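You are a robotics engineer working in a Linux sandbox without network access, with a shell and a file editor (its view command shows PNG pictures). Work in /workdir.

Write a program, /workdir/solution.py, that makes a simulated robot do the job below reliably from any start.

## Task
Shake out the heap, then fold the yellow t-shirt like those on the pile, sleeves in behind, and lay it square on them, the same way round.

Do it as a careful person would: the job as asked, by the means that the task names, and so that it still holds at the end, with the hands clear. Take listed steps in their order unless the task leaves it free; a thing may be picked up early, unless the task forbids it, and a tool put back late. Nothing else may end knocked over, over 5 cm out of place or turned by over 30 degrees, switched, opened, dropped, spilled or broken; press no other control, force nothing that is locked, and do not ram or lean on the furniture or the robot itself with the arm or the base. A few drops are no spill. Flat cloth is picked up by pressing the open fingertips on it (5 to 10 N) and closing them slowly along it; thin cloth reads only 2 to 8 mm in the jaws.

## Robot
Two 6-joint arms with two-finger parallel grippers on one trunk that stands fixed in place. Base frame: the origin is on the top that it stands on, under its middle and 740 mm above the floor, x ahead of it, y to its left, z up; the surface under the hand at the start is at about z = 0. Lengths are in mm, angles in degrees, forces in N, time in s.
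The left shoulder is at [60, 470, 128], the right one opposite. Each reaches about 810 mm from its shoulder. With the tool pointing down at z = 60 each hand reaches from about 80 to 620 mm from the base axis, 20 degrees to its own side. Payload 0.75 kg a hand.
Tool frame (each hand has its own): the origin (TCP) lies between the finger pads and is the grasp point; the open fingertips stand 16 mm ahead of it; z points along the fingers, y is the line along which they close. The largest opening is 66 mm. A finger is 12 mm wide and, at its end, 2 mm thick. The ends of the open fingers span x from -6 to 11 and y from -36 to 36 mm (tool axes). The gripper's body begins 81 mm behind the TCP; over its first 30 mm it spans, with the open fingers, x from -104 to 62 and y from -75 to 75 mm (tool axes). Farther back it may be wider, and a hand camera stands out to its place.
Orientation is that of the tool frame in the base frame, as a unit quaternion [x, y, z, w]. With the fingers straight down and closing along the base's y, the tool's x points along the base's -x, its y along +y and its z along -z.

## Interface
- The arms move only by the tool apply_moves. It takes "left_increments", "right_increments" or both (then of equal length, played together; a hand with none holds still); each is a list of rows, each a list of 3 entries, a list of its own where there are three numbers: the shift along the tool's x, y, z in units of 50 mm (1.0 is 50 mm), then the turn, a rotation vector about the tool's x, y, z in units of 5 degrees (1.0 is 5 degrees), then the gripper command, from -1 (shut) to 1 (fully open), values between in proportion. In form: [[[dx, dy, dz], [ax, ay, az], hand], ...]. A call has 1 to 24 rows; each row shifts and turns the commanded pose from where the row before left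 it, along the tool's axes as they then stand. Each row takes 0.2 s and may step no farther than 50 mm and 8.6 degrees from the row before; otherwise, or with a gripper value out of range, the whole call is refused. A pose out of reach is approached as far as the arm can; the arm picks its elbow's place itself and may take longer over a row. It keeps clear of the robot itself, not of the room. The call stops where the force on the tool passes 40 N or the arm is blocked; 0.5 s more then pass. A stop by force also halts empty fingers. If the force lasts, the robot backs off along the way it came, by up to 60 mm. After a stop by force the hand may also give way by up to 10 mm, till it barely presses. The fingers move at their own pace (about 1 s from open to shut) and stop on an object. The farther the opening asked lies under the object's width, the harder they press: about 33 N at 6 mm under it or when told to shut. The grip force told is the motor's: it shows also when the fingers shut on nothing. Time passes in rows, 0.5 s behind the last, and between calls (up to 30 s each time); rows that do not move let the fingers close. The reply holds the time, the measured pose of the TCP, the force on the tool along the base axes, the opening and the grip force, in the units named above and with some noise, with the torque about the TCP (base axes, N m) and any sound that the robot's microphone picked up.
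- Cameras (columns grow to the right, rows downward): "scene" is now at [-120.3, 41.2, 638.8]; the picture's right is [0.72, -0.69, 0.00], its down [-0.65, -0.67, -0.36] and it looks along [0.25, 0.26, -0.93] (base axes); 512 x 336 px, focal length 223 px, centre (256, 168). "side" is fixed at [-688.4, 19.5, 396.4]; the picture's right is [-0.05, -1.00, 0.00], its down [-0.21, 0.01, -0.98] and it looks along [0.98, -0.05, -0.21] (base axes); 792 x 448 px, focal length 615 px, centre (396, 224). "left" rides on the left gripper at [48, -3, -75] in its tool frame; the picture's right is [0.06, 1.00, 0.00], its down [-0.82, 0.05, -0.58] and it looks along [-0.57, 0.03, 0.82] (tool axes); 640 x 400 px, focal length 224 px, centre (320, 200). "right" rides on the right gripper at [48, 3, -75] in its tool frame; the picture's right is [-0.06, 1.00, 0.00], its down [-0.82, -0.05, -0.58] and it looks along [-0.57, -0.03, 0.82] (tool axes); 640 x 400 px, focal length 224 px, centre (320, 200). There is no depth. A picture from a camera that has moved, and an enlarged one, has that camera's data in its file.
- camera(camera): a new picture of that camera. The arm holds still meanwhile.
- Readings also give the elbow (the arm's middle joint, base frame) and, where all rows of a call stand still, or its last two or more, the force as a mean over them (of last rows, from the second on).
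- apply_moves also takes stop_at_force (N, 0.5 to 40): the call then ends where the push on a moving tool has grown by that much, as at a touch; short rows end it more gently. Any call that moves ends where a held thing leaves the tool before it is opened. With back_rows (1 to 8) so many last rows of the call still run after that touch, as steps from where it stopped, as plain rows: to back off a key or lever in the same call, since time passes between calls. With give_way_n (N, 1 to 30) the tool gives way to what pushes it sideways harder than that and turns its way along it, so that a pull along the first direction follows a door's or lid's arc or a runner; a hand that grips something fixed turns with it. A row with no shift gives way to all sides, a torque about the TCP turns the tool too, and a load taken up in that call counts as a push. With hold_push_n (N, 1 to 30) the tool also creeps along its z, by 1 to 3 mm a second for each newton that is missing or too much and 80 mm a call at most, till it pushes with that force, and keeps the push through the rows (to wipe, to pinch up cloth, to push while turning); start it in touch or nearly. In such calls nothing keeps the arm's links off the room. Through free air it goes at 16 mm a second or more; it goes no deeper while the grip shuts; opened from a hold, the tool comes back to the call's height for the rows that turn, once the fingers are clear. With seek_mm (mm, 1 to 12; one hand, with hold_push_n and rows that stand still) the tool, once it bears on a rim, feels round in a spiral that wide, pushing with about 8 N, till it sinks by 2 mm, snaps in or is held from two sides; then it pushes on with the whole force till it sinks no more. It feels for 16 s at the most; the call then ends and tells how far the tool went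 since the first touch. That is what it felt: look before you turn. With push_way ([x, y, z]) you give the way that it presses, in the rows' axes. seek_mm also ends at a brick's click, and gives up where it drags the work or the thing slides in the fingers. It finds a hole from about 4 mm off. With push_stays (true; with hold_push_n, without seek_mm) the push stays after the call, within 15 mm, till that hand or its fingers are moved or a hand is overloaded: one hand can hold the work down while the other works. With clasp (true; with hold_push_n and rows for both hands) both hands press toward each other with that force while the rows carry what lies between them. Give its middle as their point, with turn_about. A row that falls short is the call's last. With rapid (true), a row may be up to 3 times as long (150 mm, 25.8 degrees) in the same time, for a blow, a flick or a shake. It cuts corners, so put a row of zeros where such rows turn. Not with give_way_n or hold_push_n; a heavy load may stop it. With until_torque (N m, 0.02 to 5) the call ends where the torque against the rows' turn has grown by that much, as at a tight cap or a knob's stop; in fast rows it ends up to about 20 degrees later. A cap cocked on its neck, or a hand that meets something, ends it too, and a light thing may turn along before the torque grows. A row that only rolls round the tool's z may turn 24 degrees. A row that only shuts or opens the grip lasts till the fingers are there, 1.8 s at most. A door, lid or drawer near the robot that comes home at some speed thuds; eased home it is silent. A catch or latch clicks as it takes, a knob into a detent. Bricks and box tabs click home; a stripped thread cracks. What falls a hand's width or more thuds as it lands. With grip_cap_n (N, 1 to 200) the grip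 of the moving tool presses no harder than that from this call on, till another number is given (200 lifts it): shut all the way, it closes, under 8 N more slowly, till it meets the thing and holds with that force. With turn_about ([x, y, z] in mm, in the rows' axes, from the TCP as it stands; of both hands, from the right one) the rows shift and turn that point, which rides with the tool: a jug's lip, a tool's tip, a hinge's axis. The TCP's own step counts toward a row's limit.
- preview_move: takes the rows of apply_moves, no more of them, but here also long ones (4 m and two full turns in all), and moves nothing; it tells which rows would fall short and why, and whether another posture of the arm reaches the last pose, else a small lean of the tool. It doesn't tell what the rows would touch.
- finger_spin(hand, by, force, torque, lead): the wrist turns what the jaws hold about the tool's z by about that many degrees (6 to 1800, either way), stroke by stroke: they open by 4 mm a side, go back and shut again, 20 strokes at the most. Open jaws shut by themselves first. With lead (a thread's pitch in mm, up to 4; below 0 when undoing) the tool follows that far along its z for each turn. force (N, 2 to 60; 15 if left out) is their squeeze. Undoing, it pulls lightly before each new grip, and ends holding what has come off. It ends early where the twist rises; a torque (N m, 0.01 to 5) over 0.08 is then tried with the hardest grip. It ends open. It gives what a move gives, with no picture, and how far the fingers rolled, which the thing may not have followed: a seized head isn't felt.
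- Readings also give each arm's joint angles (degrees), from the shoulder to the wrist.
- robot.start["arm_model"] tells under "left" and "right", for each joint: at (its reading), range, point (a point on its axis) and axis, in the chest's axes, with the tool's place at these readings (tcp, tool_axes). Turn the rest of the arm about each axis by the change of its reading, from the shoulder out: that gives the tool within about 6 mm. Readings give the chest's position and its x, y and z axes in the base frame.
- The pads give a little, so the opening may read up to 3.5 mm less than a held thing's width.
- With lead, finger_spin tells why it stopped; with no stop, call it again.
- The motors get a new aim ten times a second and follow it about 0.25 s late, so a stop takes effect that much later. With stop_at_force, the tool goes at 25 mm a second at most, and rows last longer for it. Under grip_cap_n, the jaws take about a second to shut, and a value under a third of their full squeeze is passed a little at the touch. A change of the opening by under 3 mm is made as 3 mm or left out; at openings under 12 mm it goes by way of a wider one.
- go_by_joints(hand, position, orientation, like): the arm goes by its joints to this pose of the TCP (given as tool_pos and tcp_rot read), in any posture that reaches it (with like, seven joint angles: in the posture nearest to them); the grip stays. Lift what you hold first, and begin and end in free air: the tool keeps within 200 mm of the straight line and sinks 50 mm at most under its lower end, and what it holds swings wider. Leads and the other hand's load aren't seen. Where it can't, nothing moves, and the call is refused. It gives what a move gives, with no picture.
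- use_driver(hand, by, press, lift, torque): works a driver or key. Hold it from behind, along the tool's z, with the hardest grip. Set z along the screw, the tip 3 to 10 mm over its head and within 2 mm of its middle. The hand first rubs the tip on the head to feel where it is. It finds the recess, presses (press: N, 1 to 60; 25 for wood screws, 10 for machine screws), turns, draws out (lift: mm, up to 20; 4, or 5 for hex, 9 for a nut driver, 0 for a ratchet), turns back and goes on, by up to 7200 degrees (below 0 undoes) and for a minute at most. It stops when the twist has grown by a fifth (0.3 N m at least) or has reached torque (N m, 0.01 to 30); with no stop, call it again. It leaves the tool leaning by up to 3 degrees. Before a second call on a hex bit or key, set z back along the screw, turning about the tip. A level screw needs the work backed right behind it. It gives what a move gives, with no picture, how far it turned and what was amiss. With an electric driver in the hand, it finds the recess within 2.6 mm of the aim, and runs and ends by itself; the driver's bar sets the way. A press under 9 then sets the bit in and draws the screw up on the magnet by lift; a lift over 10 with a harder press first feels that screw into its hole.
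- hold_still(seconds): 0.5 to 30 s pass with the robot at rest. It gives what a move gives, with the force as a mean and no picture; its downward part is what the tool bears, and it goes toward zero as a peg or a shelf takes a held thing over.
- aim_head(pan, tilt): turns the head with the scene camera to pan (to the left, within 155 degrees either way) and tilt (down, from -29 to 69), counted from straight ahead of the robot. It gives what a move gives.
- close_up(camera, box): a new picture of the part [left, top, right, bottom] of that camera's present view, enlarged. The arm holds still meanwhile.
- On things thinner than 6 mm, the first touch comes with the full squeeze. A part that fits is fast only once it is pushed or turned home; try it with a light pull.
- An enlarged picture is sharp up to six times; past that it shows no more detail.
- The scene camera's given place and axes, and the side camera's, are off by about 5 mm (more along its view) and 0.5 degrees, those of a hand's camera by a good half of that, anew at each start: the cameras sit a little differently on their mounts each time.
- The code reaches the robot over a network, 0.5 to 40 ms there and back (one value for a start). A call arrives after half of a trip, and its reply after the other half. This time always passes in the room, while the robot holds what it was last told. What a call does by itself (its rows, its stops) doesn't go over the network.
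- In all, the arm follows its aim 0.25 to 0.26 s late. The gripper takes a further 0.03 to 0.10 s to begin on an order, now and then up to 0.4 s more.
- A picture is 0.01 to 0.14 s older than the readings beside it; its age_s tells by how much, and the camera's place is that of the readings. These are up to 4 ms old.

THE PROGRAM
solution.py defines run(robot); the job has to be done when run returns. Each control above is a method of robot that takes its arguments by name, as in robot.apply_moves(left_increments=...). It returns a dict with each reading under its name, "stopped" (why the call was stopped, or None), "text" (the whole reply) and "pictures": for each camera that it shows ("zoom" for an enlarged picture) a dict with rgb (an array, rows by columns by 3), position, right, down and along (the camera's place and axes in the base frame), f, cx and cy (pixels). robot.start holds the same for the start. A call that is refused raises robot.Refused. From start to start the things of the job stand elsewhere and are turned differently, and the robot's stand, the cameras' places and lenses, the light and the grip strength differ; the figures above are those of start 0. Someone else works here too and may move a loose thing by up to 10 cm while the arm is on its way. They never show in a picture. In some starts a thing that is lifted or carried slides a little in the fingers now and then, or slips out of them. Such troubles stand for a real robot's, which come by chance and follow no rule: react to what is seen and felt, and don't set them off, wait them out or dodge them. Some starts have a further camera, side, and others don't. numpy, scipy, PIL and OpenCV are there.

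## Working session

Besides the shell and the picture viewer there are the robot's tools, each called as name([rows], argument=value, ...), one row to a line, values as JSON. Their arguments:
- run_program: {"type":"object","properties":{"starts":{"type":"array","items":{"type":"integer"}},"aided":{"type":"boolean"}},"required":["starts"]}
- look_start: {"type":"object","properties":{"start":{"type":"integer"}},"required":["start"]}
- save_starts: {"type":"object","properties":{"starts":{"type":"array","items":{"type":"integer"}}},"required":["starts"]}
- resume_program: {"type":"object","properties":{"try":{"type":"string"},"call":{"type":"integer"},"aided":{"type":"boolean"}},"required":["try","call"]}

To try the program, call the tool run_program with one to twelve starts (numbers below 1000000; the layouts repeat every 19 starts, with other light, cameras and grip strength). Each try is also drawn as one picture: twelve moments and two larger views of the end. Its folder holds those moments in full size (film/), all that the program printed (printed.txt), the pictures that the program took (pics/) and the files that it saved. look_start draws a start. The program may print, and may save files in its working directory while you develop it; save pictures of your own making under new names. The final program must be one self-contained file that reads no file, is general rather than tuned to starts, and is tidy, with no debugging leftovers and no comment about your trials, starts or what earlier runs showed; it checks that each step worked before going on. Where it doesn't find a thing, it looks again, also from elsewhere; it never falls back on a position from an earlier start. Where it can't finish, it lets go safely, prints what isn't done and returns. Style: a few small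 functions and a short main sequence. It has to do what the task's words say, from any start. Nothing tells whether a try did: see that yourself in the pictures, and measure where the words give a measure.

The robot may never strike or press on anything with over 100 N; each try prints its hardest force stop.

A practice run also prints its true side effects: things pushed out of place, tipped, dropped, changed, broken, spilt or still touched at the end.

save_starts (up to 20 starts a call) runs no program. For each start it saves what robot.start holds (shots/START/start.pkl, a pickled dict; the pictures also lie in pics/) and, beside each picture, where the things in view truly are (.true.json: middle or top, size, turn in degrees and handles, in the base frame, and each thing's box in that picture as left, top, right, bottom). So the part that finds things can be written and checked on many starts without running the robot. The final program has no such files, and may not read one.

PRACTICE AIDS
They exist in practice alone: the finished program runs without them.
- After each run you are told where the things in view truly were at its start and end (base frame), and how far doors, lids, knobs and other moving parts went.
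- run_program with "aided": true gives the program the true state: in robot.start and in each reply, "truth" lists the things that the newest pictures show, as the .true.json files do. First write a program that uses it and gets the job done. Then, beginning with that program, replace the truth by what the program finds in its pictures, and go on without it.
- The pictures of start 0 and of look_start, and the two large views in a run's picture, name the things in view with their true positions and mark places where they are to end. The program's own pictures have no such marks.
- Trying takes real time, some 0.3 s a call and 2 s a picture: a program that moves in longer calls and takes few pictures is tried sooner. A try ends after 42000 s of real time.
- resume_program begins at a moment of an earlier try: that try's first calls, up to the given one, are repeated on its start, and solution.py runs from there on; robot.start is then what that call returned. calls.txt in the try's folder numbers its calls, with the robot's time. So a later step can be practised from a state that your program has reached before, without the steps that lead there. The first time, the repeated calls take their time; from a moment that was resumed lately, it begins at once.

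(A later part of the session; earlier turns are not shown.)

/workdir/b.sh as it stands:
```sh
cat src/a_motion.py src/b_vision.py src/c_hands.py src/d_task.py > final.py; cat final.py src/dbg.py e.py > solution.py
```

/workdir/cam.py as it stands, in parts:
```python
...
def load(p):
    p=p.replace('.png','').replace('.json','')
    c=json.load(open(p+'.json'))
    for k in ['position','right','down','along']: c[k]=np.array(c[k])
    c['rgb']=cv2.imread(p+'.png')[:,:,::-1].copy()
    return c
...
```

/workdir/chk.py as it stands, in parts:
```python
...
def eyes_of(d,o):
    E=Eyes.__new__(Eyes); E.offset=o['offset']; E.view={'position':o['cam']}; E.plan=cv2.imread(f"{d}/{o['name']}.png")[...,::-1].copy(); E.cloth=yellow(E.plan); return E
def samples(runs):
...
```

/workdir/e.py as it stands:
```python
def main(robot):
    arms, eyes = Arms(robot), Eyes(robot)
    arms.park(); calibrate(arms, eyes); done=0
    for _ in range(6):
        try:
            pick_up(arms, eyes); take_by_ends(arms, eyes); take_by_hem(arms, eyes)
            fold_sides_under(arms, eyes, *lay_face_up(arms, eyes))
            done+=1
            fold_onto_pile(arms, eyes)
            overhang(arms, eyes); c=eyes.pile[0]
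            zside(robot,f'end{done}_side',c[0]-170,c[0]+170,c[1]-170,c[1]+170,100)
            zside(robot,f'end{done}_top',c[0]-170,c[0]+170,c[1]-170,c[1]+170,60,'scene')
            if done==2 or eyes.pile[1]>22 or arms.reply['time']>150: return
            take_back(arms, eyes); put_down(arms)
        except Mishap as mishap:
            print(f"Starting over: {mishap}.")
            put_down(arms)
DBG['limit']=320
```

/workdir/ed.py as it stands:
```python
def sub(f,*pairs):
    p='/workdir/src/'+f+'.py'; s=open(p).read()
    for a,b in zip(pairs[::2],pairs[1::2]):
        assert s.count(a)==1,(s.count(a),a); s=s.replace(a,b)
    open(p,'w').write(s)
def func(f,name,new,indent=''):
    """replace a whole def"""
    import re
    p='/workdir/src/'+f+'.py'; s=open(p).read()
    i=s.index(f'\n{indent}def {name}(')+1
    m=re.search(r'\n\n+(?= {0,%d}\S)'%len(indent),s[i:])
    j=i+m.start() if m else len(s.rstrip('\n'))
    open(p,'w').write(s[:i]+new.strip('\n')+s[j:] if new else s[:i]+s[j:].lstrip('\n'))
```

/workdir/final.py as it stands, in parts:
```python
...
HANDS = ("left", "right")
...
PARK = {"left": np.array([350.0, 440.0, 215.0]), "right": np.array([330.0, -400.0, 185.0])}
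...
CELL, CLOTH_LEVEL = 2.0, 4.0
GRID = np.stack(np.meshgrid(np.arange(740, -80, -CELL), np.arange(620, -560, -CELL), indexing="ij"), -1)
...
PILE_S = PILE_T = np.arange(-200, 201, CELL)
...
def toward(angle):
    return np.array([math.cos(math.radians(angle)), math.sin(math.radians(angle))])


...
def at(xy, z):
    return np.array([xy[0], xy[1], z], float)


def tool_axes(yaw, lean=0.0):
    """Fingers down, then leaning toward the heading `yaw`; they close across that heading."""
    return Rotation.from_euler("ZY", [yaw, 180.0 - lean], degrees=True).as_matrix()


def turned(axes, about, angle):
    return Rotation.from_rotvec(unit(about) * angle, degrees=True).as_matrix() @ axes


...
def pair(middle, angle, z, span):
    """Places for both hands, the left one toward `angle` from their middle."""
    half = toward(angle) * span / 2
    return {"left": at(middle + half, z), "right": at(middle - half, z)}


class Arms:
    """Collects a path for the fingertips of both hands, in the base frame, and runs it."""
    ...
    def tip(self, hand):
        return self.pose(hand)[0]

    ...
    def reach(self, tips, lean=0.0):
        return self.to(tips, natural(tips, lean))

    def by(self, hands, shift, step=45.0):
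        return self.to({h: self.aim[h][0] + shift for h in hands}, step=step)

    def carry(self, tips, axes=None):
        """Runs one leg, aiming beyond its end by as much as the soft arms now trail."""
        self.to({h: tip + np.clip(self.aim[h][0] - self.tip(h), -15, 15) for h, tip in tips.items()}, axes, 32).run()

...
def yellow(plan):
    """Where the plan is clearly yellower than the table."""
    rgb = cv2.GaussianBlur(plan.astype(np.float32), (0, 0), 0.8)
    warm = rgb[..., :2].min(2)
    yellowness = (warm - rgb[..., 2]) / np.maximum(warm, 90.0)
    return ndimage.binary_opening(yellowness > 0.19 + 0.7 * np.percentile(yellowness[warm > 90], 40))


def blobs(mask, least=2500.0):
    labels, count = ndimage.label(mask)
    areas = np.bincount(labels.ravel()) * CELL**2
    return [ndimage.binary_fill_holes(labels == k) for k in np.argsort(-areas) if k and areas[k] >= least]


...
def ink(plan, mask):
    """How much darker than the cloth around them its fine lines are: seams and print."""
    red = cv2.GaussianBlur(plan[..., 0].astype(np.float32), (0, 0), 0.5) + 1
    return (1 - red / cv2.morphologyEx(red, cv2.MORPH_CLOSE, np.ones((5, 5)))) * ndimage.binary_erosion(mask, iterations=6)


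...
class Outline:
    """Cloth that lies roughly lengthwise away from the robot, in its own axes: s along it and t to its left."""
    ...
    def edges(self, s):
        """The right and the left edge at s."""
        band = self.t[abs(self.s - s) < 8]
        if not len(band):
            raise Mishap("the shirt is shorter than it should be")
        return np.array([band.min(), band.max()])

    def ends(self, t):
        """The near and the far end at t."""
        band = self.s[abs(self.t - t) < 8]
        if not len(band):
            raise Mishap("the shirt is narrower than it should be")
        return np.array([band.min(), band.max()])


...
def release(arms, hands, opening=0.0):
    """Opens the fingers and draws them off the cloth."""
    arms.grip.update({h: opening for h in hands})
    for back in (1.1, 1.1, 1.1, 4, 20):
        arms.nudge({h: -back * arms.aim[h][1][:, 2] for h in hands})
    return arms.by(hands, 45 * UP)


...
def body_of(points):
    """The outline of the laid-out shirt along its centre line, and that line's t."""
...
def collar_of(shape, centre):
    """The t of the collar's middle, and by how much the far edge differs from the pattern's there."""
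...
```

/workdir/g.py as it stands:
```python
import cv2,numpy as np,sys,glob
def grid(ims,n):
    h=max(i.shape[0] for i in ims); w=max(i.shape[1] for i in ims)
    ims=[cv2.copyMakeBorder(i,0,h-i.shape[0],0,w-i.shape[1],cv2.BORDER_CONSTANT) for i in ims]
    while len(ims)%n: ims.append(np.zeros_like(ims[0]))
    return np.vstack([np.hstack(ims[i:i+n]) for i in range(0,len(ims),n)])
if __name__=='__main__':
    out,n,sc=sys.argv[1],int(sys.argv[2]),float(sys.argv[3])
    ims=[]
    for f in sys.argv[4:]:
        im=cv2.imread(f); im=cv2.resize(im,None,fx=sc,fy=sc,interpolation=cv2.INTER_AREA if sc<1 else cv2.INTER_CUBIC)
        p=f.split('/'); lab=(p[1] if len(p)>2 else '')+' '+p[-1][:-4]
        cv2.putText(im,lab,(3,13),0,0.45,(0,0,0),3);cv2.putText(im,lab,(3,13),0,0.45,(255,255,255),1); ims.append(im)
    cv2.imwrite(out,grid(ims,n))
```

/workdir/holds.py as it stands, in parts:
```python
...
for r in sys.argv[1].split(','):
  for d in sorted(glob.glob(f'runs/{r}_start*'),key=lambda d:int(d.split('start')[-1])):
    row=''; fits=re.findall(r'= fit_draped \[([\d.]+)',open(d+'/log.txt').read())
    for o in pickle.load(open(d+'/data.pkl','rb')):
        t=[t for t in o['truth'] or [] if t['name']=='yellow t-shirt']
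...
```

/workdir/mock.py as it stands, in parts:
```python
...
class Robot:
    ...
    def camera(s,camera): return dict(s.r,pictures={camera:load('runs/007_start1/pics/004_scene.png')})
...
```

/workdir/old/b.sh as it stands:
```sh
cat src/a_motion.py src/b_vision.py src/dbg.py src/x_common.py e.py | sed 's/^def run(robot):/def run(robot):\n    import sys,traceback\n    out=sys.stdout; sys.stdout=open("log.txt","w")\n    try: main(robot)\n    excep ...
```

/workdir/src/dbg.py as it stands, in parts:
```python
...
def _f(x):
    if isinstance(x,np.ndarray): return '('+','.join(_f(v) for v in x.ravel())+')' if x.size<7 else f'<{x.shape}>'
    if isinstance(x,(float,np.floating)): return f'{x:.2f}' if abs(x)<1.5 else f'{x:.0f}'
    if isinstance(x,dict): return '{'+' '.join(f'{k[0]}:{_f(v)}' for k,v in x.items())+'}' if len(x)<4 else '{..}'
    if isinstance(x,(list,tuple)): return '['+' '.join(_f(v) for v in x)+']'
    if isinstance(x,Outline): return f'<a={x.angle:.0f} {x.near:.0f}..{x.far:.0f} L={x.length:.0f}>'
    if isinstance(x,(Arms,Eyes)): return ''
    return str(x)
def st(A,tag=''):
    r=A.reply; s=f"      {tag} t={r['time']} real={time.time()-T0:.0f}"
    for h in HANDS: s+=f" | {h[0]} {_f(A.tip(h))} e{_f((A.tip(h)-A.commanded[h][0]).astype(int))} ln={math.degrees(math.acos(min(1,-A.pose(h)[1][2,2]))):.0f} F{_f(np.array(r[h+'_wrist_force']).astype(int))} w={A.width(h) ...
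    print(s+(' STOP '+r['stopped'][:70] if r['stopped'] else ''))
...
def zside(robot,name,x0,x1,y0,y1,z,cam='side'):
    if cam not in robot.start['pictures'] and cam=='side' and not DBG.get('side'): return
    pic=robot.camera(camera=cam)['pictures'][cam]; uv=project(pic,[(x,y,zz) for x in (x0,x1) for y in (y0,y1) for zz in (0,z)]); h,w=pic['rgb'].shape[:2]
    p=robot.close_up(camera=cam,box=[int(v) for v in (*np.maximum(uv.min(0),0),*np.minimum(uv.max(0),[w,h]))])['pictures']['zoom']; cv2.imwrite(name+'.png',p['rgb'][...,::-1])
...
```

```bash
cd /workdir && cat > e0.py <<'EOF'
def setup(robot):
    arms=Arms(robot); far=arms.tip('left')[0]>350
    pile,angle=(np.array([235.3,-208.6]),-12.3) if far else (np.array([75.2,-248.1]),-3.9)
    E={'left':(0,2,-13),'right':(1,3,-10)} if far else {'left':(1,0,-9),'right':(0,1,-3)}
    for h in HANDS: arms.aim[h]=arms.commanded[h]=(arms.tip(h)-E[h],arms.aim[h][1])
    span=np.linalg.norm((arms.aim['left'][0]-arms.aim['right'][0])[:2]); way=toward(angle); F=np.array([way,toward(angle+90)])
    axes={"left": turned(tool_axes(angle - 90), at(toward(130), 0), 35), "right": tool_axes(angle + 90, 5)}
    def note(pics=True):
        DBG['k']=k=DBG.get('k',0)+1; T=robot.camera(camera='scene')['truth']; rel=lambda q:np.append(F@(np.array(q[:2])-pile),q[2])
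        t=[t for t in T if t['name']=='yellow t-shirt'][0]; p=[t for t in T if t['name'].startswith('folded') and t['centre'][2]>20]
        print('##',k,'L',_f(rel(arms.tip('left'))),'R',_f(rel(arms.tip('right'))),'n',_f(rel(t['neck'])),'h',*[_f(rel(q)) for q in t['own_corners']],'P',p and _f(rel(p[0]['centre'])))
        if pics:
            c=pile+90*way
            zside(robot,f'k{k:02d}_top',c[0]-130,c[0]+130,c[1]-150,c[1]+150,100,'scene')
            cv2.imwrite(f'k{k:02d}_right.png',robot.camera(camera='right')['pictures']['right']['rgb'][...,::-1])
            cv2.imwrite(f'k{k:02d}_left.png',robot.camera(camera='left')['pictures']['left']['rgb'][...,::-1])
    return arms,(lambda s,z:pair(pile+s*way,angle+90,z,span)),axes,note
def run(robot):
    out=sys.stdout; sys.stdout=open('log.txt','w')
    try: main(robot)
    except Exception: traceback.print_exc(file=out)
    finally: sys.stdout.close(); sys.stdout=out
EOF
cp e0.py e.py; cat >> e.py <<'EOF'
def main(robot):
    arms,line,axes,note=setup(robot); note()
    for s,z in ((85,168),(66,177),(48,186),(30,195),(-25,165)):
        arms.carry(line(s,z),axes); note()
EOF
sh b.sh
```

```text
(no output)
```

resume_program(try="027_start40", call=89, aided=true)

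```text
start 40: the program ran to its end; ended at 118 s after 35 calls; force stops 0; side effects: class tee is still touched; picture: runs/028_start40/film.png
truly, at the start (base frame, mm): yellow t-shirt middle [129.0, 162.0, 36.0], its own corners (two of the hem, then the upper outer ends) [[56.0, 166.0, 3.0], [141.0, 183.0, 20.0], [145.0, 61.0, 1.0], [75.0, 239.0, 1.0]], the middle of its top edge [221.0, 114.0, 3.0], 17% lying open; folded yellow t-shirt middle [236.0, -209.0, 31.0], turned -103.0 degrees; folded yellow t-shirt middle [246.0, -212.0, 10.0], turned -105.0 degrees
truly, at the end (base frame, mm): yellow t-shirt middle [263.0, -212.0, 92.0], its own corners (two of the hem, then the upper outer ends) [[366.0, -180.0, 30.0], [340.0, -286.0, 30.0], [304.0, -195.0, 55.0], [275.0, -272.0, 58.0]], the middle of its top edge [359.0, -229.0, 20.0], 21% lying open; folded yellow t-shirt middle [218.0, -208.0, 31.0], turned -107.0 degrees; folded yellow t-shirt middle [245.0, -212.0, 10.0], turned -105.0 degrees
```

```bash
cd /workdir && grep '##' runs/028_start40/log.txt; python3 - <<'EOF'
import cv2,sys
sys.path.insert(0,'/workdir')
from g import grid
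d='/workdir/runs/028_start40/'
ims=[]
for c in ('top','right','left'):
    for k in (2,3,4,5):
        im=cv2.imread(f'{d}k{k:02d}_{c}.png'); ims.append(cv2.resize(im,(480,400 if c=='top' else 300),interpolation=cv2.INTER_AREA))
import numpy as np
cv2.imwrite('/workdir/v/a.png',np.vstack([np.hstack(ims[i:i+4]) for i in (0,4,8)]))
EOF
```

```text
## 1 L (169,78,160) R (171,-73,160) n (229,62,2) h (186,95,2) (230,12,9) (167,58,32) (172,-26,25) P (0.77,-0.24,31)
## 2 L (89,71,143) R (87,-78,168) n (215,8,2) h (187,60,2) (201,-44,8) (141,26,26) (137,-56,36) P (0.77,-0.24,31)
## 3 L (64,77,149) R (65,-76,176) n (203,-6,2) h (185,52,2) (183,-58,6) (135,21,33) (126,-59,47) P (0.77,-0.24,31)
## 4 L (50,77,158) R (47,-76,186) n (178,-20,2) h (175,36,2) (156,-76,5) (117,12,38) (101,-67,53) P (-17,-3,31)
## 5 L (33,77,173) R (30,-76,195) n (154,-16,2) h (157,36,6) (138,-75,10) (102,14,51) (86,-66,64) P (-17,-3,31)
## 6 L (-27,77,163) R (-25,-78,166) n (129,6,23) h (124,55,31) (120,-53,30) (65,28,55) (52,-53,58) P (-17,-3,31)
```

View /workdir/v/a.png

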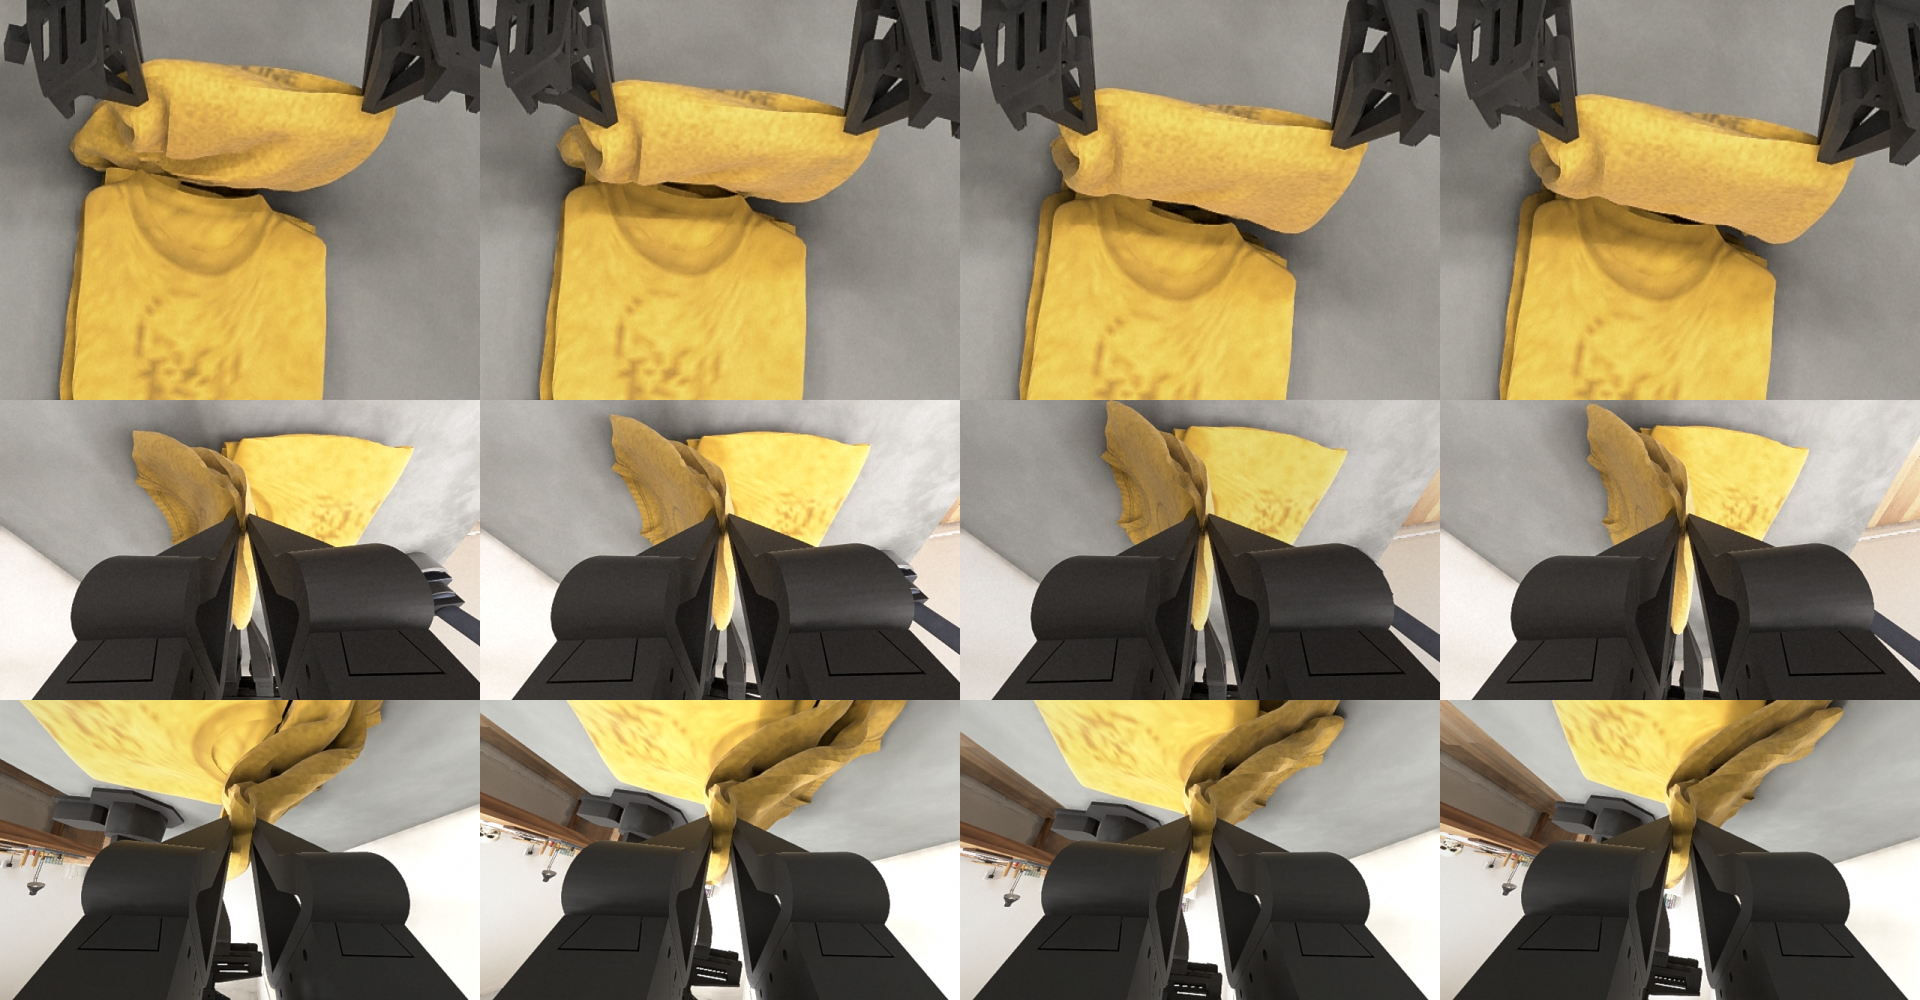

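```bash
cd /workdir && cat > v.sh <<'EOF'
cp e0.py e.py; cat >> e.py <<EOT
def main(robot):
    arms,line,axes,note=setup(robot)
    for s,z in $1:
        arms.carry(line(s,z),axes); note(${2:-False})
    release(arms, HANDS, -0.1).by(HANDS, np.array([60.0, 0.0, 100.0])).reach(PARK).run(); note(False)
    c=line(0,0); c=(c['left']+c['right'])/2; zside(robot,'end_top',c[0]-170,c[0]+170,c[1]-170,c[1]+170,60,'scene')
EOT
sh b.sh; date
EOF
sh v.sh '((140,190),(110,225),(60,240),(10,215),(-25,170),(-80,96),(-99,66))' True
```

```text
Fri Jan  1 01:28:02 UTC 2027
```

resume_program(try="027_start40", call=89, aided=true)

```text
start 40: the program ran to its end; ended at 126 s after 46 calls; force stops 0; side effects: none; picture: runs/029_start40/film.png
truly, at the start (base frame, mm): yellow t-shirt middle [129.0, 162.0, 36.0], its own corners (two of the hem, then the upper outer ends) [[56.0, 166.0, 3.0], [141.0, 183.0, 20.0], [145.0, 61.0, 1.0], [75.0, 239.0, 1.0]], the middle of its top edge [221.0, 114.0, 3.0], 17% lying open; folded yellow t-shirt middle [236.0, -209.0, 31.0], turned -103.0 degrees; folded yellow t-shirt middle [246.0, -212.0, 10.0], turned -105.0 degrees
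truly, at the end (base frame, mm): yellow t-shirt middle [217.0, -202.0, 53.0], its own corners (two of the hem, then the upper outer ends) [[346.0, -178.0, 45.0], [309.0, -292.0, 50.0], [275.0, -197.0, 51.0], [240.0, -261.0, 51.0]], the middle of its top edge [340.0, -224.0, 45.0], 29% lying open; folded yellow t-shirt middle [236.0, -209.0, 31.0], turned -103.0 degrees; folded yellow t-shirt middle [246.0, -212.0, 10.0], turned -105.0 degrees
```

```bash
cd /workdir && sh v.sh '((100,135),(50,115),(10,110),(-30,110),(-80,90),(-99,66))'
```

```text
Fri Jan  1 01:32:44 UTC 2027
```

resume_program(try="027_start40", call=89, aided=true)

```text
start 40: the program ran to its end; ended at 124 s after 16 calls; force stops 0; side effects: none; picture: runs/030_start40/film.png
truly, at the start (base frame, mm): yellow t-shirt middle [129.0, 162.0, 36.0], its own corners (two of the hem, then the upper outer ends) [[56.0, 166.0, 3.0], [141.0, 183.0, 20.0], [145.0, 61.0, 1.0], [75.0, 239.0, 1.0]], the middle of its top edge [221.0, 114.0, 3.0], 17% lying open; folded yellow t-shirt middle [236.0, -209.0, 31.0], turned -103.0 degrees; folded yellow t-shirt middle [246.0, -212.0, 10.0], turned -105.0 degrees
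truly, at the end (base frame, mm): yellow t-shirt middle [227.0, -202.0, 53.0], its own corners (two of the hem, then the upper outer ends) [[351.0, -167.0, 47.0], [327.0, -275.0, 52.0], [281.0, -182.0, 51.0], [254.0, -266.0, 52.0]], the middle of its top edge [350.0, -225.0, 45.0], 29% lying open; folded yellow t-shirt middle [236.0, -209.0, 31.0], turned -103.0 degrees; folded yellow t-shirt middle [246.0, -212.0, 10.0], turned -105.0 degrees
```

```bash
cd /workdir; grep -h '##' runs/029_start40/log.txt runs/030_start40/log.txt; python3 - <<'EOF'
import cv2,sys,numpy as np
d='/workdir/runs/029_start40/'
R=lambda f,h: cv2.resize(cv2.imread(f),(400,h),interpolation=cv2.INTER_AREA)
a=[R(f'{d}k{k:02d}_top.png',340) for k in (2,3)]+[R(d+'end_top.png',340),R(d.replace('029','030')+'end_top.png',340)]
b=[R(f'{d}k{k:02d}_{c}.png',250) for c in ('left','right') for k in (3,4)]
cv2.imwrite('/workdir/v/a.png',np.vstack([np.hstack(a),np.hstack(b)]))
EOF
```

```text
## 1 L (142,71,158) R (138,-80,186) n (223,8,2) h (188,54,2) (212,-45,8) (152,18,30) (153,-61,44) P (0.77,-0.24,31)
## 2 L (113,76,194) R (110,-76,223) n (165,-18,2) h (170,34,3) (139,-84,4) (127,5,56) (118,-63,77) P (0.77,-0.24,31)
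## 3 L (63,76,218) R (63,-74,244) n (133,-17,25) h (139,28,23) (121,-87,41) (92,4,79) (81,-63,99) P (0.77,-0.24,31)
## 4 L (7,78,200) R (8,-77,216) n (120,-5,42) h (115,37,44) (99,-75,48) (49,11,62) (37,-57,77) P (0.77,-0.24,31)
## 5 L (-26,77,174) R (-24,-76,170) n (113,4,43) h (109,48,45) (90,-67,50) (40,21,51) (17,-47,52) P (0.77,-0.24,31)
## 6 L (-77,75,95) R (-78,-76,100) n (107,6,46) h (103,52,46) (90,-67,50) (38,19,51) (16,-50,51) P (0.77,-0.24,31)
## 7 L (-95,76,58) R (-98,-75,65) n (106,7,46) h (102,53,46) (90,-66,50) (36,20,51) (16,-50,51) P (0.77,-0.24,31)
## 8 L (-30,654,194) R (127,-168,178) n (106,7,45) h (102,53,45) (90,-66,50) (36,20,51) (16,-50,51) P (0.77,-0.24,31)
## 1 L (102,71,136) R (101,-79,135) n (227,46,2) h (186,88,2) (222,-9,9) (144,46,22) (156,-35,17) P (0.77,-0.24,31)
## 2 L (55,77,118) R (50,-77,115) n (219,30,2) h (187,83,2) (211,-21,9) (141,46,24) (145,-41,22) P (0.77,-0.24,31)
## 3 L (10,77,106) R (10,-76,109) n (193,16,2) h (178,74,3) (181,-36,7) (128,42,45) (124,-46,48) P (0.77,-0.24,31)
## 4 L (-29,77,93) R (-29,-74,110) n (154,11,12) h (145,66,21) (141,-41,15) (92,38,52) (85,-49,52) P (0.77,-0.24,31)
## 5 L (-81,77,71) R (-81,-77,91) n (124,9,45) h (109,65,47) (112,-44,52) (45,36,51) (39,-52,52) P (0.77,-0.24,31)
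## 6 L (-93,76,58) R (-97,-75,69) n (116,8,45) h (104,65,47) (104,-45,52) (39,36,51) (30,-52,52) P (0.77,-0.24,31)
## 7 L (-30,654,195) R (127,-167,178) n (116,8,45) h (104,65,47) (104,-45,52) (39,36,51) (30,-52,52) P (0.77,-0.24,31)
```

View /workdir/v/a.png

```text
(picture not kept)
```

```bash
cd /workdir && sh v.sh '((100,145),(30,138),(-40,130),(-80,92),(-99,66))'
```

```text
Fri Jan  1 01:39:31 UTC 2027
```

resume_program(try="027_start40", call=89, aided=true)

```text
start 40: the program ran to its end; ended at 123 s after 14 calls; force stops 0; side effects: none; picture: runs/031_start40/film.png
truly, at the start (base frame, mm): yellow t-shirt middle [129.0, 162.0, 36.0], its own corners (two of the hem, then the upper outer ends) [[56.0, 166.0, 3.0], [141.0, 183.0, 20.0], [145.0, 61.0, 1.0], [75.0, 239.0, 1.0]], the middle of its top edge [221.0, 114.0, 3.0], 17% lying open; folded yellow t-shirt middle [236.0, -209.0, 31.0], turned -103.0 degrees; folded yellow t-shirt middle [246.0, -212.0, 10.0], turned -105.0 degrees
truly, at the end (base frame, mm): yellow t-shirt middle [228.0, -202.0, 53.0], its own corners (two of the hem, then the upper outer ends) [[351.0, -167.0, 46.0], [329.0, -276.0, 52.0], [283.0, -184.0, 51.0], [256.0, -265.0, 52.0]], the middle of its top edge [351.0, -225.0, 45.0], 29% lying open; folded yellow t-shirt middle [234.0, -208.0, 31.0], turned -103.0 degrees; folded yellow t-shirt middle [246.0, -212.0, 10.0], turned -105.0 degrees
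```

```bash
cd /workdir && sh v.sh '((100,125),(30,100),(-70,92),(-99,66))'
```

```text
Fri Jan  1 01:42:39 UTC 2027
```

resume_program(try="027_start40", call=89, aided=true)

```text
start 40: the program ran to its end; ended at 123 s after 12 calls; force stops 0; side effects: none; picture: runs/032_start40/film.png
truly, at the start (base frame, mm): yellow t-shirt middle [129.0, 162.0, 36.0], its own corners (two of the hem, then the upper outer ends) [[56.0, 166.0, 3.0], [141.0, 183.0, 20.0], [145.0, 61.0, 1.0], [75.0, 239.0, 1.0]], the middle of its top edge [221.0, 114.0, 3.0], 17% lying open; folded yellow t-shirt middle [236.0, -209.0, 31.0], turned -103.0 degrees; folded yellow t-shirt middle [246.0, -212.0, 10.0], turned -105.0 degrees
truly, at the end (base frame, mm): yellow t-shirt middle [225.0, -201.0, 53.0], its own corners (two of the hem, then the upper outer ends) [[349.0, -167.0, 47.0], [324.0, -275.0, 52.0], [279.0, -182.0, 51.0], [251.0, -266.0, 52.0]], the middle of its top edge [348.0, -225.0, 45.0], 29% lying open; folded yellow t-shirt middle [236.0, -209.0, 31.0], turned -103.0 degrees; folded yellow t-shirt middle [246.0, -212.0, 10.0], turned -105.0 degrees
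```

```bash
cd /workdir; grep -h '##' runs/031_start40/log.txt runs/032_start40/log.txt; grep -E "LOOK|lies_flat|collar_of|w428|body_of|pinch" runs/027_start33/log.txt | tail -14 | cut -c1-220; python3 - <<'EOF'
import cv2,sys,numpy as np
R=lambda f,h: cv2.resize(cv2.imread('/workdir/runs/'+f),(380,h),interpolation=cv2.INTER_AREA)
P=lambda f: cv2.imread('/workdir/runs/027_start33/'+f)[30:370,80:400]
cv2.imwrite('/workdir/v/a.png',np.hstack([R('031_start40/end_top.png',340),R('032_start40/end_top.png',340),P('p10_lay_face_up.png'),P('p11_fold_sides_under.png'),P('p12_fold_onto_pile.png')]))
EOF
```

```text
## 1 L (103,71,133) R (101,-79,146) n (226,37,2) h (187,82,2) (219,-15,8) (144,41,23) (153,-41,21) P (0.77,-0.24,31)
## 2 L (32,78,114) R (29,-76,138) n (205,-0.84,2) h (186,58,2) (183,-49,6) (134,30,34) (128,-54,43) P (0.77,-0.24,31)
## 3 L (-39,75,109) R (-39,-77,129) n (147,3,23) h (136,58,33) (137,-48,31) (78,29,51) (71,-56,54) P (0.77,-0.24,31)
## 4 L (-81,79,72) R (-80,-75,97) n (123,6,44) h (110,63,46) (111,-46,51) (47,33,51) (38,-52,52) P (-1.40,0.31,31)
## 5 L (-93,76,59) R (-98,-75,65) n (117,9,45) h (104,65,46) (106,-46,52) (41,34,51) (32,-51,52) P (-1.40,0.31,31)
## 6 L (-30,655,194) R (128,-168,178) n (117,9,45) h (104,65,46) (106,-46,52) (41,34,51) (32,-51,52) P (-1.40,0.31,31)
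## 1 L (101,71,128) R (101,-78,125) n (229,53,2) h (187,91,2) (225,-4,11) (145,50,22) (159,-32,14) P (0.77,-0.24,31)
## 2 L (34,77,99) R (31,-77,100) n (214,23,2) h (187,80,2) (202,-27,6) (138,44,28) (140,-44,31) P (0.77,-0.24,31)
## 3 L (-69,77,69) R (-69,-76,91) n (135,9,42) h (123,65,46) (124,-44,51) (58,36,51) (51,-53,51) P (0.77,-0.24,31)
## 4 L (-94,78,58) R (-99,-75,71) n (114,8,45) h (102,65,47) (101,-46,52) (37,35,51) (28,-53,52) P (0.77,-0.24,31)
## 5 L (-30,654,195) R (127,-168,178) n (114,8,45) h (102,65,47) (101,-46,52) (37,35,51) (28,-53,52) P (0.77,-0.24,31)
  pinch [ {l:[(332,98) (0.96,0.29)]}] 
   LOOK p09_next_hold [[[631 288 37] [609 -38 14] [299 -62 5] [296 319 1.00]] [187 145 3] 0.82 38]
   LOOK p10_lay_face_up [[[99 287 18] [80 -11 2] [476 -86 11] [493 321 6]] [560 142 9] 0.88 36]
  = body_of [<a=-1 83..564 L=481> 139]
  = collar_of [169 4]
  = collar_of [169 4]
  = lies_flat True
  = collar_of [169 4]
  pinch [ {l:[(542,60) (-1.00,0.02)] r:[(93,36) (1.00,-0.02)]}] 
   LOOK p11_fold_sides_under [[[181 124 1.00] [180 118 4] [553 164 18] [501 86 1.00]] [632 84 3] 0.48 37]
w428:196 > fold_onto_pile t= 161.0
   LOOK p12_fold_onto_pile [[[181 125 2] [181 120 4] [552 169 18] [500 87 1.00]] [630 88 2] 0.49 36]
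w175:174 w205:178 w236:180 w266:186 w297:190 w328:190 w358:194 w389:196 w420:198 w450:198 w481:196 w512:196 w542:194 w573:192 w384:196   pinch [ {l:[(388,195) (-0.01,-1.00)] r:[(383,49) (0.01,1.00)]} 1.00] {'least_lean':
   LOOK p13_overhang [[[290 -144 45] [286 -166 45] [265 -144 56] [258 -169 51]] [346 -219 56] 0.30 88]
```

View /workdir/v/a.png

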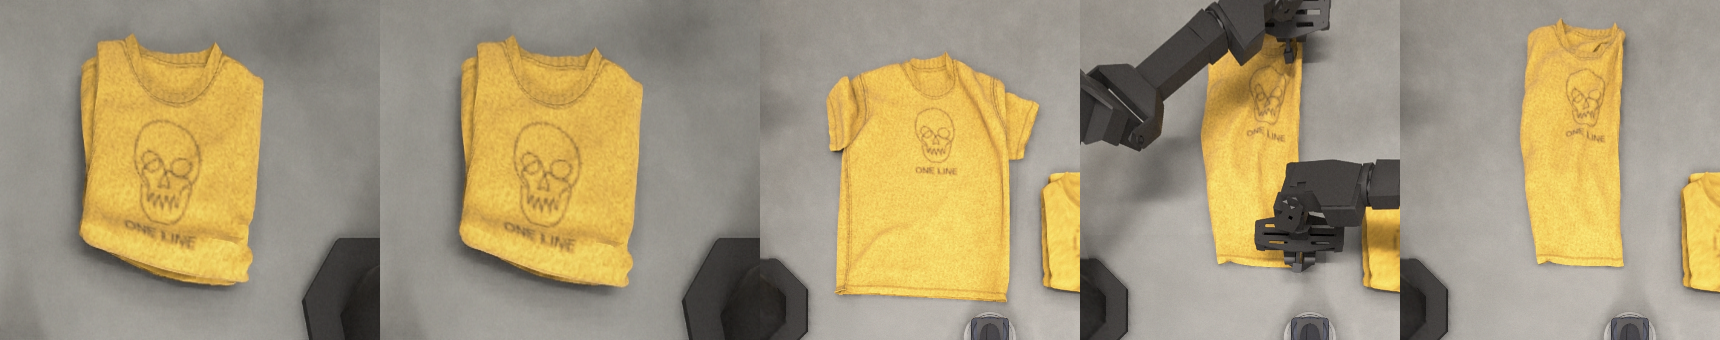

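```bash
cd /workdir && cat > lays.py <<'EOF'
"""features of each lay-out against the truth: python3 lays.py RUNS"""
import sys,glob,pickle
from final import *
for r in sys.argv[1].split(','):
  for d in sorted(glob.glob(f'runs/{r}_start*'),key=lambda d:int(d.split('start')[-1])):
    D=pickle.load(open(d+'/data.pkl','rb'))
    for i,o in enumerate(D):
        if 'lay_face' not in o['name']: continue
        pl=cv2.imread(f"{d}/{o['name']}.png")[...,::-1]; m=blobs(yellow(pl))[0]
        try:
            sh,c=body_of(GRID[m]); col,res=collar_of(sh,c)
            marks=GRID[ink(pl,m)>0.12]; s,t=marks@sh.along-sh.near,marks@sh.across-c
            ink_=(np.histogram2d(s,t,bins=(10,6),range=((240,400),(-48,48)))[0]>1).mean()
            if ink_<.3: continue
            k=(s>235)&(s<395)&(abs(t)<75); pc=np.mean(np.percentile(t[k],[15,85]))
            W=[np.ptp(sh.edges(sh.near+s)) for s in range(50,231,20)]
            T=lambda o:[t for t in o['truth'] or [] if t['name']=='yellow t-shirt']
            row=f"{r} {d.split('start')[-1]:>3} {o['name'][:3]} a={sh.angle:3.0f} w {min(W):.0f}-{max(W):.0f} L={np.ptp(sh.ends(c-100)):.0f} sl {sh.t.min()-c:.0f},{sh.t.max()-c:.0f} col {col-c:3.0f} res {res:.1f} ink {ink_:.2f} print {pc:3.0f}"
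            if T(o): row+=f" true {np.array(T(o)[0]['neck'][:2])@sh.across-c:3.0f} open {T(o)[0]['lies_open']:.2f}"
            nx=[q for q in D[i+1:i+5] if 'fold_onto' in q['name']]
            if nx and 'fold_sides' in D[i+1]['name']:
                q=nx[0]; pl=cv2.imread(f"{d}/{q['name']}.png")[...,::-1]; m=blobs(yellow(pl))[0]; st=Outline(GRID[m]); e=st.edges(st.far-70)
                marks=GRID[ink(pl,m)>0.12]; s,t=marks@st.along-st.near,marks@st.across-st.edges(st.near+320).mean(); k=(s>235)&(s<395)&(abs(t)<75)
                row+=f" | strip w "+','.join(f'{np.ptp(st.edges(st.near+s)):.0f}' for s in (25,130,240,330,420))+f" print {np.mean(np.percentile(t[k],[15,85])):3.0f}"
                if T(q): row+=f" neck {np.array(T(q)[0]['neck'][:2])@st.across-e.mean():3.0f} top {T(q)[0]['top_z']:.0f}"
            print(row)
        except Mishap as e: print(r,d,e)
EOF
python3 lays.py 021,026,027
```

```text
021   0 p06 a=  2 w 340-351 L=471 sl -210,220 col   0 res 1.6 ink 0.70 print   4 true  -3 open 0.92 | strip w 192,206,216,212,206 print   4 neck  -6 top 28
021   1 p09 a=  0 w 334-352 L=480 sl -214,216 col   2 res 2.4 ink 0.75 print   2 true  -2 open 0.91
021   3 p06 a=  1 w 334-346 L=468 sl -220,205 col   2 res 2.1 ink 0.68 print   2 true   2 open 0.89 | strip w 222,222,216,216,206 print  -7 neck  -3 top 29
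021   4 p06 a=  2 w 340-351 L=475 sl -225,220 col   4 res 2.0 ink 0.73 print   2 true   4 open 0.94 | strip w 220,218,214,214,206 print  -1 neck  -3 top 21
021   7 p07 a=  2 w 336-354 L=471 sl -221,222 col   6 res 2.7 ink 0.72 print  -2 true   6 open 0.91 | strip w 216,214,214,212,208 print  -5 neck   4 top 24
021   8 p06 a= -0 w 344-354 L=474 sl -215,217 col  10 res 2.1 ink 0.67 print   7 true  11 open 0.92 | strip w 222,220,216,212,210 print  -6 neck  -2 top 22
021  11 p07 a= 12 w 337-358 L=468 sl -237,212 col -12 res 2.2 ink 0.70 print  -7 true -14 open 0.86 | strip w 194,206,216,214,212 print   4 neck  -5 top 33
021  17 p07 a=  5 w 334-344 L=476 sl -214,202 col  -8 res 2.3 ink 0.68 print   8 true  -9 open 0.88 | strip w 192,204,208,206,196 print  -4 neck -14 top 29
021  18 p06 a=  8 w 345-353 L=464 sl -229,196 col  -4 res 2.3 ink 0.68 print  -0 true  -4 open 0.87 | strip w 228,220,218,212,206 print  -5 neck  -4 top 29
026   6 p06 a=  2 w 337-347 L=463 sl -213,213 col   4 res 1.6 ink 0.70 print   2 true   6 open 0.92 | strip w 198,202,198,196,190 print  10 neck  12 top 22
026   6 p17 a=-25 w 60-178 L=224 sl -169,136 col -28 res 4.0 ink 0.68 print   8 true  86 open 0.44
026  10 p06 a=  1 w 344-348 L=464 sl -204,224 col   0 res 1.9 ink 0.72 print  -0 true   2 open 0.92 | strip w 202,204,196,194,190 print  -3 neck  -3 top 24
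026  10 p15 a=  0 w 342-350 L=468 sl -208,215 col  -2 res 2.3 ink 0.68 print   2 true  -1 open 0.92 | strip w 196,196,194,192,188 print  -4 neck  -0 top 22
026  12 p06 a=  3 w 347-349 L=465 sl -222,216 col   4 res 2.0 ink 0.73 print   6 true  -3 open 0.92 | strip w 214,214,202,198,190 print   4 neck -13 top 25
026  12 p17 a=  3 w 347-353 L=471 sl -231,252 col   2 res 2.2 ink 0.75 print   3 true   1 open 0.95
026  13 p06 a=  1 w 348-352 L=480 sl -225,235 col  -2 res 2.5 ink 0.73 print   1 true  -1 open 0.91 | strip w 219,212,203,198,193 print  -4 neck  -6 top 24
026  13 p17 a= -1 w 352-362 L=486 sl -234,230 col   0 res 2.7 ink 0.70 print   1 true  -1 open 0.95 | strip w 222,208,198,194,192 print -12 neck  -6 top 24
026  14 p09 a= 10 w 342-352 L=469 sl -250,201 col -14 res 2.4 ink 0.63 print  -8 true -14 open 0.88 | strip w 202,200,200,198,192 print   6 neck  -6 top 26
026  15 p10 a=  0 w 348-352 L=476 sl -218,218 col   2 res 2.2 ink 0.62 print   2 true  -1 open 0.94 | strip w 205,201,196,192,187 print  -5 neck -13 top 22
026  16 p07 a=  2 w 351-357 L=477 sl -226,244 col   4 res 1.7 ink 0.68 print   3 true   3 open 0.93 | strip w 209,208,206,201,193 print   5 neck  -3 top 25
026  21 p06 a= -0 w 346-348 L=478 sl -217,219 col   4 res 2.2 ink 0.70 print   2 true   1 open 0.93 | strip w 202,202,198,198,194 print   0 neck  -8 top 24
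026  21 p14 a= -4 w 342-355 L=475 sl -211,220 col   2 res 2.3 ink 0.75 print  -2 true   0 open 0.92 | strip w 213,209,203,199,197 print -12 neck -11 top 23
026  26 p06 a=  0 w 340-354 L=466 sl -222,210 col   8 res 1.7 ink 0.72 print   0 true  14 open 0.92 | strip w 208,206,202,198,192 print  -1 neck  14 top 23
026  26 p17 a=  7 w 296-334 L=468 sl -226,197 col -26 res 2.6 ink 0.70 print  -1 true -26 open 0.82
026  28 p09 a= -3 w 347-355 L=477 sl -216,228 col   0 res 2.4 ink 0.72 print   0 true   1 open 0.94 | strip w 208,210,208,204,198 print  -8 neck  -1 top 34
026  36 p06 a=  1 w 348-356 L=479 sl -227,233 col   0 res 2.8 ink 0.75 print   3 true  -0 open 0.95 | strip w 188,193,195,194,189 print  -9 neck   6 top 32
026  36 p14 a=  5 w 346-356 L=478 sl -218,214 col  -2 res 2.0 ink 0.73 print  -2 true  -5 open 0.91 | strip w 188,194,197,193,184 print -11 neck  -0 top 31
027  19 p06 a=  2 w 345-355 L=486 sl -222,221 col   0 res 2.5 ink 0.70 print   3 true  -1 open 0.92 | strip w 198,196,196,192,186 print  10 neck  -3 top 23
027  19 p17 a=  1 w 348-354 L=488 sl -219,223 col  -2 res 2.1 ink 0.73 print   4 true  -3 open 0.92 | strip w 204,204,204,204,202 print  14 neck   4 top 29
027  30 p06 a=  1 w 342-354 L=472 sl -229,225 col  10 res 1.7 ink 0.78 print   4 true  10 open 0.94 | strip w 213,208,199,195,191 print   3 neck   4 top 22
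027  31 p06 a=  3 w 343-349 L=472 sl -212,214 col   4 res 1.7 ink 0.75 print   4 true   1 open 0.90 | strip w 208,208,198,196,190 print  -3 neck -10 top 23
027  32 p13 a= -2 w 343-352 L=472 sl -254,217 col   8 res 2.7 ink 0.53 print   3 true   9 open 0.94 | strip w 208,202,198,196,196 print  -7 neck  -5 top 21
027  33 p10 a= -1 w 338-346 L=460 sl -224,200 col  30 res 3.6 ink 0.50 print -20 true  16 open 0.88 | strip w 174,188,196,196,192 print -28 neck -21 top 36
027  34 p11 a=  1 w 358-362 L=476 sl -221,224 col   8 res 4.5 ink 0.77 print  -3 true   9 open 0.92
027  34 p13 a= -0 w 360-364 L=482 sl -232,222 col   0 res 2.5 ink 0.72 print  -3 true  -1 open 0.95 | strip w 202,204,201,195,191 print  -2 neck  -2 top 25
027  37 p06 a=  3 w 350-361 L=479 sl -240,211 col  -2 res 1.6 ink 0.75 print  -0 true   1 open 0.93 | strip w 198,196,196,196,194 print   3 neck   5 top 23
027  40 p06 a=  1 w 342-348 L=474 sl -220,209 col  -6 res 1.9 ink 0.70 print   1 true  -7 open 0.91 | strip w 198,202,198,194,188 print   8 neck   0 top 25
027  55 p07 a=  9 w 330-341 L=473 sl -204,191 col  -6 res 2.2 ink 0.77 print   8 true  -7 open 0.85 | strip w 202,195,199,195,197 print  -4 neck -20 top 24
```

```bash
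cd /workdir && cat > /tmp/p5.py <<'EOF'
from ed import *
func('b_vision','mirror_line','''
def collar_seam(lines):
    """The (s, t) of the neck at which the lines on a folded shirt best follow the collar's seam, and how dark they are there."""
    lines = ndimage.gaussian_filter(np.clip(lines, 0.0, 0.13), 1.0)
    turns = np.radians(np.arange(-70, 71, 4))
    necks = np.mgrid[80:151:2, -50:51:2].reshape(2, -1).T
    fits = []
    for half_width in (62, 67, 72, 77):
        seams = necks[:, None] + np.stack([-68 * np.cos(turns), half_width * np.sin(turns)], 1)
        darkness = ndimage.map_coordinates(lines, np.moveaxis(seams - PILE_S[0], -1, 0) / CELL, order=1).mean(1)
        fits.append((darkness.max() - np.median(darkness), necks[np.argmax(darkness)]))
    return max(fits, key=lambda fit: fit[0])[::-1]
''')
EOF
PYTHONPATH=. python3 /tmp/p5.py; : > e.py; sh b.sh; cat chk.py
```

```text
import sys,glob,pickle
from final import *
from piles import piles
def eyes_of(d,o):
    E=Eyes.__new__(Eyes); E.offset=o['offset']; E.view={'position':o['cam']}; E.plan=cv2.imread(f"{d}/{o['name']}.png")[...,::-1].copy(); E.cloth=yellow(E.plan); return E
def samples(runs):
  for d in [d for r in runs.split(',') for d in sorted(glob.glob(f'runs/{r}_start*'),key=lambda d:int(d.split('start')[-1]))]:
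    s=int(d.split('start')[-1]); D=[o for o in pickle.load(open(d+'/data.pkl','rb')) if o['name'][0]=='p']
    for b,o in zip(D,D[1:]):
        if 'overhang' in o['name'] or 'fault' in o['name']:
            B,E=eyes_of(d,b),eyes_of(d,o); B.pile=E.pile=o['pile']
            t=[t for t in o['truth'] if t['name']=='yellow t-shirt'][0]; c0,a0=piles(s%19).get(1,([56,-199],15))[:2]; F0=np.array([toward(a0),toward(a0+90)])
            yield f'{d[5:8]}/{s}',B,E,(np.array(t['corners'])[:,:2]-c0)@F0.T,F0@(np.array(t['neck'][:2])-c0)
if __name__=='__main__':
  for n,B,E,C,neck in samples(sys.argv[1]):
    b,a=B.on_pile(B.cloth)>.5,E.on_pile(E.cloth)>.5
    ext=lambda m:np.array([PILE_S[m.any(1)][[0,-1]],PILE_T[m.any(0)][[0,-1]]]).ravel().astype(int) if m.any() else None
    b=blobs(b)[0]; a=blobs(a)[0]; new=ndimage.binary_opening(a&~ndimage.binary_dilation(b),np.ones((2,2)))
    print(n,'before',ext(b),'after',ext(a),'new',ext(new),'| true',int(C[:,0].min()),int(neck[0]),int(C[:,1].min()),int(C[:,1].max()),'| neck',int(neck[1]),'%.0f %.2f'%mirror_line(E.on_pile(ink(E.plan,E.cloth))),'pile %.0f %.2f'%mirror_line(B.on_pile(ink(B.plan,B.cloth))))
```

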